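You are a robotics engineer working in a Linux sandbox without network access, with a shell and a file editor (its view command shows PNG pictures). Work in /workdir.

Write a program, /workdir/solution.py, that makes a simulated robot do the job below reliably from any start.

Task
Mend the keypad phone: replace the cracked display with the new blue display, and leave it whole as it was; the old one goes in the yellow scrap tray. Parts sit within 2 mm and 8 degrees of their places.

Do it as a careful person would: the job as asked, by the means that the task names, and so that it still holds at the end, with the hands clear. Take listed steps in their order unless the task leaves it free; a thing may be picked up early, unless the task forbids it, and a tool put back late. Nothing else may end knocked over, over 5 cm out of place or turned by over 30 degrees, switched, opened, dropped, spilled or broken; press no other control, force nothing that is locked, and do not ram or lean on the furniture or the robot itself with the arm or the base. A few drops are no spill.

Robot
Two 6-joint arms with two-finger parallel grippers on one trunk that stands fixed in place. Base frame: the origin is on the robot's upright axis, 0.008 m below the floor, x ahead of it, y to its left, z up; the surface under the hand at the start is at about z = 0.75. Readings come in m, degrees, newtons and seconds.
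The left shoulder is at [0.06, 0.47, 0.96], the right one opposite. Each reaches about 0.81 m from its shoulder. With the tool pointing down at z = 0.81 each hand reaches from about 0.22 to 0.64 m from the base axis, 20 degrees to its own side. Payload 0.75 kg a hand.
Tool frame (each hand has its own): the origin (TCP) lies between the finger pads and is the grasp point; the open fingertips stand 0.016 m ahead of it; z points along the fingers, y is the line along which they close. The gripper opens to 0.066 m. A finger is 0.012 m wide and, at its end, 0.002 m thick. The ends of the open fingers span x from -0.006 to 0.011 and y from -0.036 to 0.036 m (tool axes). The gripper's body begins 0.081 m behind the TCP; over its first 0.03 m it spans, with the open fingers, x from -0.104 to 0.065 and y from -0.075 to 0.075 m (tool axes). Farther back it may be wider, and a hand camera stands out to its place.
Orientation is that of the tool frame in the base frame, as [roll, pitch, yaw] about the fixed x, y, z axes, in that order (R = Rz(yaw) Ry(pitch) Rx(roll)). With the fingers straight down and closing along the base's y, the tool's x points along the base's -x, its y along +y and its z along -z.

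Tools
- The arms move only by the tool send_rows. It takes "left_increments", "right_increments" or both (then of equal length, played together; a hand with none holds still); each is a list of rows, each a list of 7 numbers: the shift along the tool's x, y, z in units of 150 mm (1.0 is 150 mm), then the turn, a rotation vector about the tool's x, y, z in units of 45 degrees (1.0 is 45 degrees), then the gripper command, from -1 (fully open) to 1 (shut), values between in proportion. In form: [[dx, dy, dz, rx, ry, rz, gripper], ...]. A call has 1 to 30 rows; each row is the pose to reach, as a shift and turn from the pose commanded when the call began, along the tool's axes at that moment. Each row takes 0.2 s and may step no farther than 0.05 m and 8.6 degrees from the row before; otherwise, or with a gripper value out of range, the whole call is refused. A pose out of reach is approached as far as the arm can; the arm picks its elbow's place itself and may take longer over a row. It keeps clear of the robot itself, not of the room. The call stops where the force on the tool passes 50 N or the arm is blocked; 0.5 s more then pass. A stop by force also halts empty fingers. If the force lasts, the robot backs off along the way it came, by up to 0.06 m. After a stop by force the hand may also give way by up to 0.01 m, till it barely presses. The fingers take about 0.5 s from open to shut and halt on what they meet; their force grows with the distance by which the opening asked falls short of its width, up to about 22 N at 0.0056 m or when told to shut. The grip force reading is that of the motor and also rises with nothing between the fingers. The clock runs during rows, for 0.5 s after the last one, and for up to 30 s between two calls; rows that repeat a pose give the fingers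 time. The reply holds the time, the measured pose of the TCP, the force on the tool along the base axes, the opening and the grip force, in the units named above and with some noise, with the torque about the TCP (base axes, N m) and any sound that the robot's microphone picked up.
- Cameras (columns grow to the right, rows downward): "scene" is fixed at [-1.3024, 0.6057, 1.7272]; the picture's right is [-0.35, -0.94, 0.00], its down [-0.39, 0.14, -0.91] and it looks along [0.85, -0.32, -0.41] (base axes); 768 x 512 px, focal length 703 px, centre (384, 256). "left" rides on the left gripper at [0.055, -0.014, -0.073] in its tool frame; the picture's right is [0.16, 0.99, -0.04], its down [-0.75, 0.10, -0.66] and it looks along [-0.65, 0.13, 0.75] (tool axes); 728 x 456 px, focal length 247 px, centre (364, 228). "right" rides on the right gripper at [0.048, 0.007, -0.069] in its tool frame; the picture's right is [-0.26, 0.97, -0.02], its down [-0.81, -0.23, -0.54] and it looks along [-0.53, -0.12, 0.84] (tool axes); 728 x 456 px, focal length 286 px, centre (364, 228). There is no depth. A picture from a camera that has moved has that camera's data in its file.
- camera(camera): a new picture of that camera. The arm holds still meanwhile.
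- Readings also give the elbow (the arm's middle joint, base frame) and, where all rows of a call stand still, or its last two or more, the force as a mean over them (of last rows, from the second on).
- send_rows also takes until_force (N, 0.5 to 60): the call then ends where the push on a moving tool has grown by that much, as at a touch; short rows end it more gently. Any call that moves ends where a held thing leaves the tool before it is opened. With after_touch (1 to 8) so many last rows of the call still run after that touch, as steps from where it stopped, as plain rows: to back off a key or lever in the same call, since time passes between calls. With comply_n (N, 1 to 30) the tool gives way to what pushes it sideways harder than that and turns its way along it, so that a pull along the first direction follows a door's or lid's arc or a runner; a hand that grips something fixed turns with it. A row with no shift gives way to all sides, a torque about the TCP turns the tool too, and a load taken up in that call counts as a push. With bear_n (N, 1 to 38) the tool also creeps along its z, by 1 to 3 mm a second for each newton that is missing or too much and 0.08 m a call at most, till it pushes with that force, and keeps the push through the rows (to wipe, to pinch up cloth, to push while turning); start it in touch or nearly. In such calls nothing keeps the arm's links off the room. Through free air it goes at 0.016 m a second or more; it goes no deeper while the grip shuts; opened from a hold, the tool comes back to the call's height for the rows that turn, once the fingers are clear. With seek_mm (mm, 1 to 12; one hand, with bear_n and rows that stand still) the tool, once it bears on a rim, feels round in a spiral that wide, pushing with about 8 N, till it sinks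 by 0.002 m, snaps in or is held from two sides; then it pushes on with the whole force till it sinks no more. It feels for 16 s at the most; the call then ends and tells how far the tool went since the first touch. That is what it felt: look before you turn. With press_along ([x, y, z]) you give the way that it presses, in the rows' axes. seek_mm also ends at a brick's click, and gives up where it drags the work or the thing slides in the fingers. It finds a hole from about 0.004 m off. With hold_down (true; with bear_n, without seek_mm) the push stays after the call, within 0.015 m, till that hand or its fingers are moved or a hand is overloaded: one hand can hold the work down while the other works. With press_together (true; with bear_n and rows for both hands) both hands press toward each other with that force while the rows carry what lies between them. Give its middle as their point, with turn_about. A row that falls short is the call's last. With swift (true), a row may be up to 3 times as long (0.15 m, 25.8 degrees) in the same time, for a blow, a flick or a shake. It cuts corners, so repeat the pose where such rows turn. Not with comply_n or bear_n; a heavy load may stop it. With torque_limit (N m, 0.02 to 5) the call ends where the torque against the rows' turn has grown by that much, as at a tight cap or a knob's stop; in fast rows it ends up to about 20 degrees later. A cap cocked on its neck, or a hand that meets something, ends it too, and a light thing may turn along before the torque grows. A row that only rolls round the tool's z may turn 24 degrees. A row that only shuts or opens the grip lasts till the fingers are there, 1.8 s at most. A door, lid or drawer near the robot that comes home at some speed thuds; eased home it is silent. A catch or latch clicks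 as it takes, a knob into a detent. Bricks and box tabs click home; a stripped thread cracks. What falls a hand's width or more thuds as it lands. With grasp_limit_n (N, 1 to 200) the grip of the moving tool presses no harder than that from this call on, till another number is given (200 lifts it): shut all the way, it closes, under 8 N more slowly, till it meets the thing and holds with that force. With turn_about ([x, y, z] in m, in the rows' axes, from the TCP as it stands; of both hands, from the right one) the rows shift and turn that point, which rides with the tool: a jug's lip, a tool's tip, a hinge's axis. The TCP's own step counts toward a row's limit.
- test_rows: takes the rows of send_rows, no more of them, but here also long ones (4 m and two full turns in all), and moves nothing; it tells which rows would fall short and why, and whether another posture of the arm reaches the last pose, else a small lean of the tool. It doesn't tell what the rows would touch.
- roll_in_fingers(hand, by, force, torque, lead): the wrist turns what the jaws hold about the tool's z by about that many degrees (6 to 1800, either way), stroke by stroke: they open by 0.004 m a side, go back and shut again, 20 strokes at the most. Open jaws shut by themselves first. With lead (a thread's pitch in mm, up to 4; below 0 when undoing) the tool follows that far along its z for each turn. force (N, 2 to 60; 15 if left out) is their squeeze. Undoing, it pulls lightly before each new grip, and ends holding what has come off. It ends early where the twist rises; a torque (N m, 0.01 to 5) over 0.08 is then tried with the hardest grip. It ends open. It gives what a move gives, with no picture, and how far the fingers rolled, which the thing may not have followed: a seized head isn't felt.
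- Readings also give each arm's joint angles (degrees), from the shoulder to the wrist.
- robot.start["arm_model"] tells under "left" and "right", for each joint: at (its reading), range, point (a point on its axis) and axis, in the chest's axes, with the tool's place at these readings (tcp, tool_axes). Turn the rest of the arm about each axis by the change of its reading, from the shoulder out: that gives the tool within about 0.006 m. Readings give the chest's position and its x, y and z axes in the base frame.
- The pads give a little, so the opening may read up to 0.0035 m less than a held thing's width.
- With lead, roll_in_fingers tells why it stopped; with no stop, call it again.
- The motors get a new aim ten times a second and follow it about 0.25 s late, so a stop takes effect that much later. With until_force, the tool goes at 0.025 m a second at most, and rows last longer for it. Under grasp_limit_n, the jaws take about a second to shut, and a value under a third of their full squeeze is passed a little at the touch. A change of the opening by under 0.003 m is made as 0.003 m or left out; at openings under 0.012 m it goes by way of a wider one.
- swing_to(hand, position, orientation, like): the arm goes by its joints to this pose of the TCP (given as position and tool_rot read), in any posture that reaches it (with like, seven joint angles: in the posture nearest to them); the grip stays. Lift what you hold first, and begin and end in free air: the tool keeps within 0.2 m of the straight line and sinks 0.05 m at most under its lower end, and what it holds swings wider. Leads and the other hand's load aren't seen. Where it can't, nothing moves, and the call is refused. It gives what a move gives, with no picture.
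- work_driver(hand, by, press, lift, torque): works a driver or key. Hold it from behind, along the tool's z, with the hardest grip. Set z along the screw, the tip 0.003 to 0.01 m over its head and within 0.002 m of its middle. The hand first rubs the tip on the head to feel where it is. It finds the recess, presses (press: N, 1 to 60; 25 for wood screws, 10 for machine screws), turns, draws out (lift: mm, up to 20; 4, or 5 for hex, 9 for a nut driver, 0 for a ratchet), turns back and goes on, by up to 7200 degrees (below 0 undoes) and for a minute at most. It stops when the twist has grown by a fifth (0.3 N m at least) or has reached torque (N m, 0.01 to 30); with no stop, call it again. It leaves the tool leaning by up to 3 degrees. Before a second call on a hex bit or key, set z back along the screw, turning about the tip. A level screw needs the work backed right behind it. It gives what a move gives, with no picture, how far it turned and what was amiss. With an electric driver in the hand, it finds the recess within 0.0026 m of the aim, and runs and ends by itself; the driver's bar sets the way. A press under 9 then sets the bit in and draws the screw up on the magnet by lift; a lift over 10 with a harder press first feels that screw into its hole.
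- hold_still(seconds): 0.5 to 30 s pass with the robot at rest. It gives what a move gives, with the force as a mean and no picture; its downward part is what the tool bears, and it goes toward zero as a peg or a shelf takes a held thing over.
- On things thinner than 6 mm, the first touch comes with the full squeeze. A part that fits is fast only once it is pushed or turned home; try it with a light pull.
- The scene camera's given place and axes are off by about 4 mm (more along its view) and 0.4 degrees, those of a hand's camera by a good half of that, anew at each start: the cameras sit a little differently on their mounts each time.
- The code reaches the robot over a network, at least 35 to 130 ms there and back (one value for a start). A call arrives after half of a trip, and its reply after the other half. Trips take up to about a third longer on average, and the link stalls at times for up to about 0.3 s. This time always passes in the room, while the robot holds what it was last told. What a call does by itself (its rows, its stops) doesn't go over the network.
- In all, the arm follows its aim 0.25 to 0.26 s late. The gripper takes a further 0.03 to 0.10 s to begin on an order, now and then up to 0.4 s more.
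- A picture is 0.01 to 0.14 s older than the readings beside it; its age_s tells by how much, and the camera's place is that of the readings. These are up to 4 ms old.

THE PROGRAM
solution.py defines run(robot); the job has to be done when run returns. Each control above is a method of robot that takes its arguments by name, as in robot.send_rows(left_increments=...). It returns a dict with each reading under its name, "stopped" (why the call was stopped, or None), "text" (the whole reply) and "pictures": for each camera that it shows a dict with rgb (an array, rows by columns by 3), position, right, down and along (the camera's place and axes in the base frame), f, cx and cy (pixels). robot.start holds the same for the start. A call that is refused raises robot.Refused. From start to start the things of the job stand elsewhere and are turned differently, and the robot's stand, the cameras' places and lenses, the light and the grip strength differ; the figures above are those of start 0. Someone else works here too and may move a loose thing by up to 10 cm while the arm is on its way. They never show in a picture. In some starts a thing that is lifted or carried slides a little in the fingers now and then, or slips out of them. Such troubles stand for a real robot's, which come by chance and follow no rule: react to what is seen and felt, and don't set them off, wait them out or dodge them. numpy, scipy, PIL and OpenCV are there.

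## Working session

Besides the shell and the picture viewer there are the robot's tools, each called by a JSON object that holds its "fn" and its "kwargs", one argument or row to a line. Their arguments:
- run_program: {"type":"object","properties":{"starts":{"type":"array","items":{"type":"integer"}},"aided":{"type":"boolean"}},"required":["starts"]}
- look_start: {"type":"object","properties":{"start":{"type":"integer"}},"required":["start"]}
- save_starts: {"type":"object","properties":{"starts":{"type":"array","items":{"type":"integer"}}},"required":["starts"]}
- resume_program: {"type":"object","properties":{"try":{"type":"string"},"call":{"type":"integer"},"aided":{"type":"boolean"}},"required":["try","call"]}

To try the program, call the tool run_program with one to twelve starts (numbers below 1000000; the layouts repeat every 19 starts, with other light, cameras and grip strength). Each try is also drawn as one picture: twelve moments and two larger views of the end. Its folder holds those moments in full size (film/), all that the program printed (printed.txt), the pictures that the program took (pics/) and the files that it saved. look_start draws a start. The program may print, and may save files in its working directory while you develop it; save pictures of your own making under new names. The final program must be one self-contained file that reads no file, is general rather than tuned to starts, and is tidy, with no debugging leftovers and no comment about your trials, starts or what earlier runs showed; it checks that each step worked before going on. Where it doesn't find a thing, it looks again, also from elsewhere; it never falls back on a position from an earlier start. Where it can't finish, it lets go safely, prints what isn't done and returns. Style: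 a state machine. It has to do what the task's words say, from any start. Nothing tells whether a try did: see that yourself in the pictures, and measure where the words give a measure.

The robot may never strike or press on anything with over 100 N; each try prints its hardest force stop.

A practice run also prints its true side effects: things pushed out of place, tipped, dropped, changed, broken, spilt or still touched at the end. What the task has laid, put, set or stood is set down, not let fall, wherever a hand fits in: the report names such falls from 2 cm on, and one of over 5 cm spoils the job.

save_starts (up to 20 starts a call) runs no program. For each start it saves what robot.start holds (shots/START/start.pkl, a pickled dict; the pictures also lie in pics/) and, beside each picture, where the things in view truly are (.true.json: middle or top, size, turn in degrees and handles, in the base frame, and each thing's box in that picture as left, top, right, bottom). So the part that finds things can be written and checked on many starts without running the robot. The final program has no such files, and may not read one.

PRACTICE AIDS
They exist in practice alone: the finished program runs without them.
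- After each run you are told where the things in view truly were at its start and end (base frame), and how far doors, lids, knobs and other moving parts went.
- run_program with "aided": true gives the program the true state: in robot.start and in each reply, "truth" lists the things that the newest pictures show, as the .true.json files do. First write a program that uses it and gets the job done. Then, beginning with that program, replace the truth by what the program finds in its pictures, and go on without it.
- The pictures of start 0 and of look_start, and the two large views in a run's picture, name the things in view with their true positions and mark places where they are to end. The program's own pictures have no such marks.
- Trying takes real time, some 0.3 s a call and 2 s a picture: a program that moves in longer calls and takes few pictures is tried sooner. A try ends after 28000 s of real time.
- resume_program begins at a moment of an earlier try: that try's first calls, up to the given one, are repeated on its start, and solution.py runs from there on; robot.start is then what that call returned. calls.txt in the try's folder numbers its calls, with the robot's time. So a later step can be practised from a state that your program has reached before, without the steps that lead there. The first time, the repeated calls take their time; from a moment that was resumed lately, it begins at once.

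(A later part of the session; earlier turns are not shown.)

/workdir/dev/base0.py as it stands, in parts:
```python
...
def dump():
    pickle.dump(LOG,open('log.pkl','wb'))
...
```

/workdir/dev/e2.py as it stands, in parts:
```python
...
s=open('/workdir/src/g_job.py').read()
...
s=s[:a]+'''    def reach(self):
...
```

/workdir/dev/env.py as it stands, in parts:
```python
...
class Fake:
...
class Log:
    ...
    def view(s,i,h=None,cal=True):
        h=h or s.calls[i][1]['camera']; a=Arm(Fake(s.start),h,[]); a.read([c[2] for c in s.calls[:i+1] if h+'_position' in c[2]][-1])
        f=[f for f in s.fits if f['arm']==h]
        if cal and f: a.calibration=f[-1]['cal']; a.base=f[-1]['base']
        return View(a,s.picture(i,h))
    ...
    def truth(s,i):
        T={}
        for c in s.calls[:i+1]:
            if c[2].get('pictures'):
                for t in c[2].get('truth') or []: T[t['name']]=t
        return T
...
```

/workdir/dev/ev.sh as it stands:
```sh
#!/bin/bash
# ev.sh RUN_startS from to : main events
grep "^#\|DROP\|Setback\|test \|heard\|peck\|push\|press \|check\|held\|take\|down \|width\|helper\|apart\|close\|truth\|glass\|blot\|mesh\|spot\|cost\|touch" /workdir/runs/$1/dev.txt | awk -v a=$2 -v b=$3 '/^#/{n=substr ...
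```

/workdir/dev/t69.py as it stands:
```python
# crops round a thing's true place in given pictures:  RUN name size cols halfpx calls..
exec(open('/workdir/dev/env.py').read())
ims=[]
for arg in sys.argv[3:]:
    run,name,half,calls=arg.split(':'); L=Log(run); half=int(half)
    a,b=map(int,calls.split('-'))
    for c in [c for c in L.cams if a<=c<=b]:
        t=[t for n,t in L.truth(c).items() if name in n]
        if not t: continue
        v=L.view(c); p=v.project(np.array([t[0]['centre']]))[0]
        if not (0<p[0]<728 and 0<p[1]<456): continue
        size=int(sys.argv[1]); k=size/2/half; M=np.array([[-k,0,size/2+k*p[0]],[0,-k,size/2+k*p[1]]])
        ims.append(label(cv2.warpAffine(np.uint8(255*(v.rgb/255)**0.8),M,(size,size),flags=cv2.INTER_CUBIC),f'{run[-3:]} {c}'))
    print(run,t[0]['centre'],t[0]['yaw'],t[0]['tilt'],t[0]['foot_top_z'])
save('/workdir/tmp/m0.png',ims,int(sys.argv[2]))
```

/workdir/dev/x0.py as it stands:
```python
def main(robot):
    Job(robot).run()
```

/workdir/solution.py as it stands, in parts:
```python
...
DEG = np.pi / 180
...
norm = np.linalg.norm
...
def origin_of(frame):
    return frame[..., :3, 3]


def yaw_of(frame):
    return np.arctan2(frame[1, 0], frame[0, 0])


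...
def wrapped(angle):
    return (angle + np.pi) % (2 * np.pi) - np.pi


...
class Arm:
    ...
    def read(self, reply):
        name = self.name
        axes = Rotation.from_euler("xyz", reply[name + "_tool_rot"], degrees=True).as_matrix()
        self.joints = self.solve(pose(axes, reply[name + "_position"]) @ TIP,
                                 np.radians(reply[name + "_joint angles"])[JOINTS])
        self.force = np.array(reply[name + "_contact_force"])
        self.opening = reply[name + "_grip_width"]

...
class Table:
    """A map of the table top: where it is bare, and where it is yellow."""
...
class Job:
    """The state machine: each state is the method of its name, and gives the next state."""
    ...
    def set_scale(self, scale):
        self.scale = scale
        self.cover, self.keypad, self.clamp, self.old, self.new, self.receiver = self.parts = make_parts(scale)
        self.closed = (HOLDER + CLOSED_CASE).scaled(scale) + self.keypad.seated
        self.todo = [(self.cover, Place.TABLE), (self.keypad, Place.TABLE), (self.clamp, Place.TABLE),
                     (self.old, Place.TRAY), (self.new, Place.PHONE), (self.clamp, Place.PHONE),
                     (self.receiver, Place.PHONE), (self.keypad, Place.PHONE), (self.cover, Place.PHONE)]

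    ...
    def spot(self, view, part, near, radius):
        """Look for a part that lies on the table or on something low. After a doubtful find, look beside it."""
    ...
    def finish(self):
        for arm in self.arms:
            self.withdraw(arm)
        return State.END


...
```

View /workdir/tmp/m0.png

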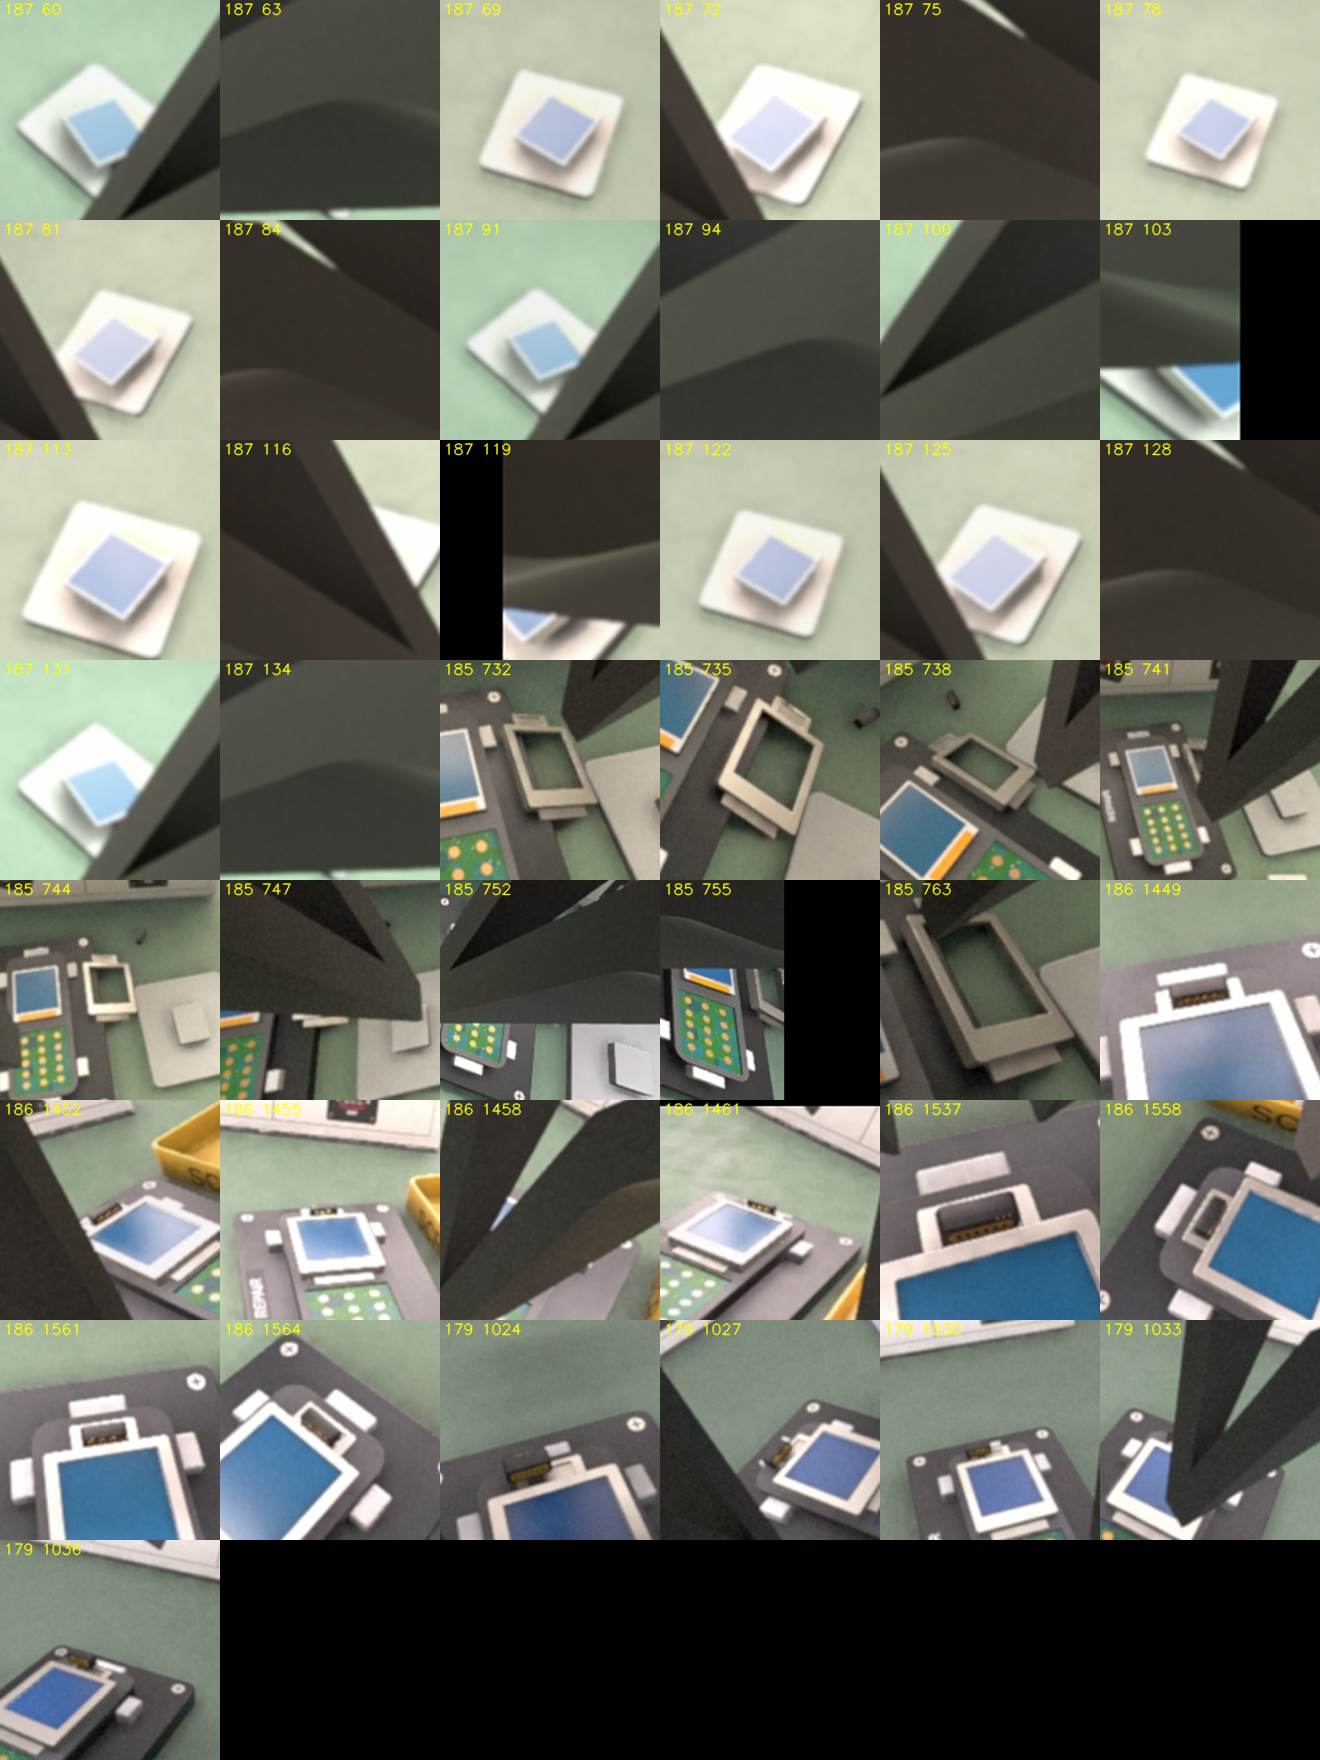

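```bash
cd /workdir && nproc
cat > dev/t70.py <<'E'
# survey bench: first 6 survey views of each start -> is the new display found rightly?
import os; os.environ['OMP_NUM_THREADS']=os.environ['OPENBLAS_NUM_THREADS']='1'
exec(open('/workdir/dev/env.py').read())
import multiprocessing as mp, builtins
cv2.setNumThreads(1)
runs={}
for f in sorted(glob.glob('/workdir/runs/0[3-9][0-9]_start*/dev.txt')):
    r=f.split('/')[-2]
    if int(r[:3])>=37 and ' SURVEY ' in open(f).read(): runs[r.split('start')[1]]=r
def print(*a,**k): pass
def one(r):
    L=Log(r); S=L.d['snaps']; c=min(k for k in S if S[k]['state']=='SURVEY'); j=S[c]['job']
    J=Job(Fake(L.start)); J.set_scale(j['scale']); J.table=Table(j['table'][1]); out=[]
    for i in [i for i in L.cams if i>c][:6]:
        v=L.view(i); t=L.truth(i)['new blue display']; s=J.spot(v,J.new,origin_of(v.hand),0.32)
        if s: out.append((round(s.matched*s.in_view,2),bool(norm(origin_of(s.frame)[:2]-t['centre'][:2])<0.04 and abs(wrapped(yaw_of(s.frame)-(t['yaw']+90)*DEG))<20*DEG)))
    return r,sorted(out,reverse=True)
with mp.Pool(int(os.cpu_count())) as p: res=dict(p.map(one,list(runs.values()),1))
pickle.dump(res,open(f'/workdir/tmp/survey_{sys.argv[1]}.pkl','wb'))
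builtins.print(len(res),'starts; best right',sum(bool(o) and o[0][1] for o in res.values()),'right finds',sum(x[1] for o in res.values() for x in o),'wrong finds',sum(not x[1] for o in res.values() for x in o))
for r,o in res.items():
    if not o or not o[0][1] or o[0][0]<0.8: builtins.print(r,[(float(a),b) for a,b in o])
E
time python -W ignore dev/t70.py base
```

```text
2
70 starts; best right 69 right finds 163 wrong finds 9
057_start187 []
real	9m38.243s
user	17m30.597s
sys	1m10.535s
```

```bash
cd /workdir && cmp solution.py final_056.py && echo same && wc -l src/*.py solution.py && cat dev/build.sh && ls | head -100
```

```text
same
   123 src/a_geom.py
    76 src/b_shapes.py
   143 src/c_things.py
   195 src/d_view.py
   350 src/e_arm.py
    83 src/f_table.py
   681 src/g_job.py
  1619 solution.py
  3270 total
#!/bin/bash
# build.sh            -> final solution.py (lines marked #DEV dropped); build.sh x0 -> dev build with dev/hook.py + dev/x0.py
cd /workdir
if [ -z "$1" ]; then cat src/[a-z]_*.py | grep -v '#DEV' > solution.py; else cat src/[a-z]_*.py dev/hook.py dev/$1.py > solution.py; fi
python -m py_compile solution.py && wc -l solution.py
__pycache__
dev
final_056.py
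pics
runs
shots
solution.py
src
src_040
src_046
src_056
start0
tmp
```

```bash
cd /workdir && cat src/a_geom.py src/b_shapes.py src/c_things.py
```

```text
"""Replace the cracked display of a keypad phone.

Both arms first calibrate their joints and cameras on the closed phone. The nearer arm then lays the front
cover, the keypad and the display clamp on the table, while the other holds the phone down for each pull.
The cracked display goes in the scrap tray, the new one in the phone, and the parts go back in reverse order.
Things are found by fitting their outlines to the pictures of the hand cameras; catches are checked by ear.
"""

import collections
import contextlib
import copy
import enum
import functools
import itertools
import re

import cv2
import numpy as np
from scipy.spatial.transform import Rotation

MM = 0.001
DEG = np.pi / 180


class Setback(Exception):
    """A step did not work out, but may be tried again."""


class NoWay(Setback):
    """A move was left out, since the arm can't make it."""


class Lost(Setback):
    """A part is not where it was thought to be."""


# ---------------------------------------------------------------- geometry
# Poses are 4 x 4 matrices; most helpers also take whole stacks of them.

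inv = np.linalg.inv
norm = np.linalg.norm


def pose(axes=np.eye(3), origin=np.zeros(3)):
    axes, origin = np.asarray(axes, float), np.asarray(origin, float)
    out = np.zeros(np.broadcast_shapes(axes.shape[:-2], origin.shape[:-1]) + (4, 4))
    out[..., :3, :3], out[..., :3, 3], out[..., 3, 3] = axes, origin, 1
    return out


def rotation(vector):
    vector = np.asarray(vector, float)
    return Rotation.from_rotvec(vector.reshape(-1, 3)).as_matrix().reshape(vector.shape + (3,))


def square_axes(rows):
    return Rotation.from_matrix(np.array(rows, float).T).as_matrix()


def shift(x=0.0, y=0.0, z=0.0):
    return pose(origin=[x, y, z])


def spin(x=0.0, y=0.0, z=0.0):
    return pose(rotation([x, y, z]))


def origin_of(frame):
    return frame[..., :3, 3]


def yaw_of(frame):
    return np.arctan2(frame[1, 0], frame[0, 0])


def tilt_of(frame):
    return np.arccos(np.clip(frame[2, 2], -1, 1))


def levelled(frame):
    return shift(*origin_of(frame)) @ spin(z=yaw_of(frame))


def carried(frame, points):
    return points @ np.swapaxes(frame[..., :3, :3], -1, -2) + frame[..., None, :3, 3]


def nudged(frame, step):
    """The frame shifted by step[:3] and turned about its own origin by step[3:]."""
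    return pose(rotation(step[..., 3:]) @ frame[..., :3, :3], origin_of(frame) + step[..., :3])


def gap(start, goal):
    """The step that nudges start onto goal."""
    turn = Rotation.from_matrix(goal[:3, :3] @ start[:3, :3].T).as_rotvec()
    return np.concatenate([origin_of(goal) - origin_of(start), turn])


def crossing(eyes, points):
    """The point nearest to the rays from these eyes through these points."""
    rays = (points - eyes) / norm(points - eyes, axis=1, keepdims=True)
    across = np.eye(3) - rays[:, :, None] * rays[:, None]
    return np.linalg.solve(across.sum(0), np.einsum("nij,nj->i", across, eyes))


def wrapped(angle):
    return (angle + np.pi) % (2 * np.pi) - np.pi


def robust_fit(misses, values, spread, width, rounds):
    """Values that bring misses(values), in pixels, near zero.

    Misses far beyond width are ignored; each value is expected within its spread of zero.
    """
    for _ in range(rounds):
        miss = misses(values)
        slope = np.stack([(misses(values + 1e-3 * d) - miss) * 1e3 for d in np.diag(spread)])
        weighted = slope * 4 / (1 + (miss / width) ** 2) ** 2
        values = values - spread * np.linalg.solve(weighted @ slope.T + np.eye(len(values)),
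                                                   weighted @ miss + values / spread)
    return values


# ---------------------------------------------------------------- what the things look like
# Proportions in nominal mm; the true size is measured anew each time. A thing's frame lies
# in the middle of its top, with x toward the earpiece and z up.

# Weights on log(red, green, blue) that rise from a mark's surroundings to the mark.
RED = (1.3, -1.3, 0.0)
GREEN = (-1.6, 1.6, 0.0)
BLUE = (-1.3, 0.0, 1.3)
GOLD = (1.3, 0.0, -1.3)
MESH = (1.8, 0.0, -0.8)
PALE = (2.4, -1.2, 0.0)
WHITE = (1.6, -1.8, 1.4)
DARK = (-0.8, -0.8, -0.8)
BLACK = (1.0, -2.5, 0.0)


class Outline:
    """A rounded rectangle. With a wall it is a solid (> 0) or a hole (< 0) that deep."""

    def __init__(self, x, y, z, length, width, radius, hue, wall=0.0):
        angles = (np.arange(4)[:, None] + np.linspace(0, 1, 7)).ravel() * np.pi / 2
        outward = np.stack([np.cos(angles), np.sin(angles), 0 * angles], 1)
        corners = np.repeat([(1, 1, 0), (-1, 1, 0), (-1, -1, 0), (1, -1, 0)], 7, axis=0)
        ring = corners * [length / 2 - radius, width / 2 - radius, 0] + radius * outward + [x, y, z]
        closed = np.hstack([ring, outward])[np.r_[:len(ring), 0]]
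        way = np.r_[0, np.cumsum(norm(np.diff(closed[:, :3], axis=0), axis=1))]
        count = 2 * int(np.sqrt(length + width) * 2.2)
        stops = (np.arange(count) + 0.5) * way[-1] / count
        samples = np.stack([np.interp(stops, way, column) for column in closed.T], 1)
        self.points, self.outward = samples[:, :3] * MM, samples[:, 3:]
        self.ring, self.hue, self.wall = ring * MM, hue, wall * MM


def disc(x, y, z, radius, hue):
    return Outline(x, y, z, 2 * radius, 2 * radius, radius, hue)


def less(hue):
    return tuple(-weight for weight in hue)


class Shape:
    """Points along edges that show in a picture."""

    def __init__(self, points, along, hues, walls):
        self.points, self.along, self.hues, self.walls = points, along, hues, walls

    @classmethod
    def of(cls, outlines):
        counts = [len(o.points) for o in outlines]
        return cls(np.vstack([o.points for o in outlines]),
                   np.cross([0, 0, 1], np.vstack([o.outward for o in outlines])),
                   np.repeat([o.hue for o in outlines], counts, axis=0),
                   np.repeat([o.wall for o in outlines], counts))

    def fields(self):
        return self.points, self.along, self.hues, self.walls

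    def __add__(self, other):
        return Shape(*map(np.concatenate, zip(self.fields(), other.fields())))

    def __getitem__(self, chosen):
        return Shape(*(field[chosen] for field in self.fields()))

    def scaled(self, scale):
        return Shape(self.points * scale, self.along, self.hues, self.walls * scale[2])

    def moved(self, frame):
        return Shape(carried(frame, self.points), self.along @ frame[:3, :3].T, self.hues, self.walls)

    def seen_from(self, eye):
        """The edge points: at the foot of each wall that faces the eye, else at its top."""
        facing = np.sum((eye[..., None, :] - self.points) * np.cross(self.along, [0, 0, 1]), -1)
        return self.points - ((facing * self.walls > 0) * np.abs(self.walls))[..., None] * [0, 0, 1]


PLATE = Shape.of([Outline(0, 0, -11.3, 169.7, 105.2, 6.4, BLACK, 8.5)])
HOLDER = PLATE[np.abs(PLATE.points[:, 1]) > 36 * MM] + Shape.of(
    [disc(x, y, -9.7, 3.8, PALE) for x in (-75.7, 75.7) for y in (-43.4, 43.4)])
CLOSED_CASE = Shape.of([Outline(0, 0, 10, 126, 51.6, 8.8, RED, 11),
                        Outline(25.7, 0, 9.3, 38.2, 35.6, 2.9, less(RED), -0.8),
                        Outline(-32.4, 0, 9.3, 44.7, 38.6, 2.1, less(RED), -0.8)])
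KEYPAD_POCKET = Shape.of([Outline(-33.7, 0, 0, 50, 43.4, 0.5, GREEN, -2)] + [
    disc(x, y, -1.6, 2.5, RED) for x in (-15.6, -25.6, -34.2, -42.8, -51.4) for y in (-13.1, 0, 13.1)])
GLASS = np.stack(np.mgrid[-9:16, -12:13, :1], -1)[:, :, 0] * MM
ROUND_DISPLAY = Outline(0, 0, 0, 62, 50, 8, GOLD).points
ROUND_RECEIVER = Shape.of([disc(0, 0, -3, 11, BLACK)])[::4]
HOLDER_SIZE = np.array([170, 105, 10]) * MM
TABLE_LEVEL = -21.5 * MM
TURN_LEAN = 32      # degrees that the hand leans either way to tip the receiver over

# Expected errors of a guessed pose: across, in height, in tilt and in yaw.
ROUGH = (15 * MM, 20 * MM, 3 * DEG, 10 * DEG)
LYING = (6 * MM, 6 * MM, 0.7 * DEG, 8 * DEG)
LOOSE = (4 * MM, 4 * MM, 6 * DEG, 5 * DEG)
CLOSE = (2 * MM, 2 * MM, 0.5 * DEG, 1 * DEG)
LEVEL = (3 * MM, 0.3 * MM, 0.3 * DEG, 8 * DEG)

# A way to take a part: the width between the fingers, how far off the usual place, and how they are turned.
Pinch = collections.namedtuple("Pinch", "width x y yaw cost")


class Part:
    """A loose part of the phone.

    key gives the hue, middle and breadth of a patch on it; seat is the part's place along and above the body's top;
    the fingertips go depth below its top, and it begins to engage rim above its seat. A part with a window has a
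    rail of the given width on either side of it.
    """

    upright = True
    spread, least_match, leans = LOOSE, 0.55, range(-24, 25, 4)

    def __init__(self, name, scale, shape, key, size, seat, depth, rim, clicks=False, grasp_at=0, rail=0):
        self.name, self.clicks = name, clicks
        self.shape = self.mark = shape.scaled(scale)
        unit = scale * MM
        self.key, self.size = (key[0], key[1] * unit, key[2] * MM), size * unit
        self.depth, self.rim, self.grasp_at = depth * unit[2], rim * unit[2], grasp_at * unit[0]
        self.seat = shift(seat[0] * unit[0], 0, seat[1] * unit[2])
        self.seated = self.shape.moved(self.seat)
        self.frame = self.rests_on = None
        (length, width, _), rail = self.size, rail * unit[1]
        self.pinches = [Pinch(width, side * length / 5, 0, 0, 6 * abs(side)) for side in (0, 1, -1)]
        if rail:
            self.pinches += [Pinch(rail, length / 18, side * (width - rail) / 2, 0, 4) for side in (1, -1)]
        elif length > width:
            self.pinches += [Pinch(length, 0, side * width / 4, np.pi / 2, 1 + 5 * abs(side)) for side in (0, 1, -1)]
        self.shape.tag = name  #DEV

    def grasp(self, lean, pinch=None, backward=False):
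        """The hand in the part's frame, leaning about the line of the pinch."""
        pinch = pinch or self.pinches[0]
        between = shift(self.grasp_at + pinch.x, pinch.y, 4.9 * MM * abs(np.sin(lean)) - self.depth)
        return between @ spin(z=pinch.yaw + backward * np.pi) @ spin(y=-lean) @ DOWN

    def corners(self, frame):
        return carried(frame, self.size * list(itertools.product((-0.5, 0.5), (-0.5, 0.5), (-1, 0))))


class Receiver(Part):
    """The little black box that rides loose on the clamp's tab. Its top bears a bright mesh."""

    spread, least_match, leans = LEVEL, 0.4, range(-TURN_LEAN, TURN_LEAN + 1, 4)

    def __init__(self, scale):
        super().__init__("receiver", scale, Shape.of([Outline(0, 0, 0, 6.3, 16.1, 1.2, BLACK, 6)]),
                         key=(BLACK, (0, 0, 0), 9), size=(6.6, 16.3, 6.6), seat=(52.3, 7), depth=3, rim=3, grasp_at=3)
        self.mark, self.gold = (Shape.of([Outline(0, 0, 0, 4, 13, 1.9, hue)]).scaled(scale) for hue in (MESH, GOLD))
        self.ring = Shape.of([Outline(0, 0, 0, 10.6, 20.3, 2, BLACK, 6.6)]).scaled(scale)
        self.core = np.array([(x, y, z) for x, z in ((-2, 0), (2, 0), (0, -4)) for y in range(-6, 7, 3)]) * scale * MM

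    def tipped(self, angle):
        return shift(z=-self.size[2] / 2) @ spin(y=angle) @ shift(z=self.size[2] / 2)

    def likeness(self, frames, views):
        return np.mean([view.blots(self.ring, self.core, frames) for view in views], axis=0)

    def certainty(self, frame, views):
        matched = np.mean([view.fit(self.shape, frame, LEVEL, (3, 2)).matched for view in views])
        return (2 * self.likeness(frame, views) + matched) / 3

    def candidates(self, points, views):
        """Poses at these points, well apart, in the order of how much they look like the box."""
        frames = pose(origin=points)
        scores = sum(view.blots(ROUND_RECEIVER, np.zeros((1, 3)), frames) for view in views)
        turns = pose(rotation(np.arange(0, 180, 10)[:, None] * [0, 0, DEG]))
        frames = (frames[np.argsort(-scores)[:2000], None] @ turns).reshape(-1, 4, 4)
        frames = frames[np.argsort(-self.likeness(frames, views))]
        while len(frames):
            print('    blot %.2f' % self.likeness(frames[0], views), fmt(gap(np.eye(4), frames[0])))  #DEV
            yield frames[0]
            frames = frames[norm(origin_of(frames) - origin_of(frames[0]), axis=1) > 20 * MM]

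    def locate(self, guess, views):
        """The box's pose; its height comes from where the lines of sight cross."""
        frames = [view.fit(self.shape, guess, LYING, (5, 4, 3, 2, 2)).frame for view in views]
        top = crossing(*origin_of(np.array([[view.eye for view in views], frames])))
        return shift(*top) @ spin(z=yaw_of(sum(frames)))

    def find_mesh(self, frame, views):
        """See which face bears the mesh; a hidden one is taken to face away. Unless it is the top, x points to it."""
        sides = frame @ [self.tipped(angle * DEG) for angle in (90, -90)]
        mesh = np.max([view.likeness(self.gold, sides, 2) for view in views], axis=0) + 0.04 * sides[:, 0, 2]
        self.upright = min(view.likeness(self.mark, frame, 2) for view in views) > 0.7
        self.frame = frame @ spin(z=np.pi * (frame[0, 0] < 0 if self.upright else mesh.argmax()))
        self.depth, self.grasp_at = self.size[2] * np.array([0.5, 0.5] if self.upright else [0.85, -0.35])
        print('    mesh', np.round([view.likeness(self.mark, frame, 2) for view in views], 2), mesh, fmt(gap(np.eye(4), self.frame))); truths('receiver')  #DEV


def make_parts(scale):
    cover = Part("front cover", scale,
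                 Shape.of([Outline(0, 0, 0, 126, 51.65, 9.2, RED, 10),
                           Outline(25.4, 0, 0.5, 38.4, 35.05, 2.4, less(RED), -1.6),
                           Outline(-32.7, 0, 0.5, 46.1, 40.15, 2.3, less(RED), -1.6)]),
                 key=(RED, (-2, 0, 0), 20), size=(126, 52, 10), seat=(-0.5, 10),
                 depth=5.5, rim=3, clicks=True, grasp_at=10, rail=8.3)
    keypad = Part("keypad", scale,
                  Shape.of([Outline(15.5, 13.1, 0, 7.9, 10.1, 2.6, GREEN), Outline(15.5, -13.1, 0, 7.9, 10.1, 2.6, RED),
                            Outline(-11.5, 0, 0, 5.3, 3.7, 1.5, DARK), Outline(-20, 0, 0, 5.3, 3.7, 1.8, DARK)]),
                  key=(RED, (15.5, -13.1, 0), 8), size=(54, 42, 11), seat=(-31, 9.45), depth=8.3, rim=2)
    tab = Shape.of([Outline(28.2, 0, -2.1, 12, 24, 0.5, PALE)])
    clamp = Part("display clamp", scale,
                 Shape.of([Outline(0, 0, 0, 50.2, 44.2, 1.7, PALE),
                           Outline(2.6, 0, 0, 38.5, 35.3, 0.5, less(PALE), -0.4)]) + tab[tab.points[:, 0] > 27 * MM],
                 key=(PALE, (23.5, 19.5, 0), 5), size=(66, 44, 6), seat=(22.9, 5.8),
                 depth=4, rim=4.4, clicks=True, rail=4.4)
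    strip = Outline(-20.6, 0, 0, 4.8, 30.1, 0.3, GOLD)
    display = dict(size=(46, 38, 6), seat=(22.8, 4.4), depth=3, rim=2)
    old = Part("cracked display", scale,
               Shape.of([strip, Outline(2.4, 0, 0, 38.1, 35.1, 0.3, less(PALE)),
                         Outline(0, 0, 0, 46.2, 38, 0.5, WHITE)]),
               key=(GOLD, (-20.6, 0, 0), 5), **display)
    new = Part("new display", scale, Shape.of([strip, Outline(2.4, 0, 0, 38.1, 35.1, 0.3, BLUE)]),
               key=(BLUE, (2.4, 0, 0), 35), **display)
    cover.rests_on, clamp.rests_on = keypad, new
    return cover, keypad, clamp, old, new, Receiver(scale)
```

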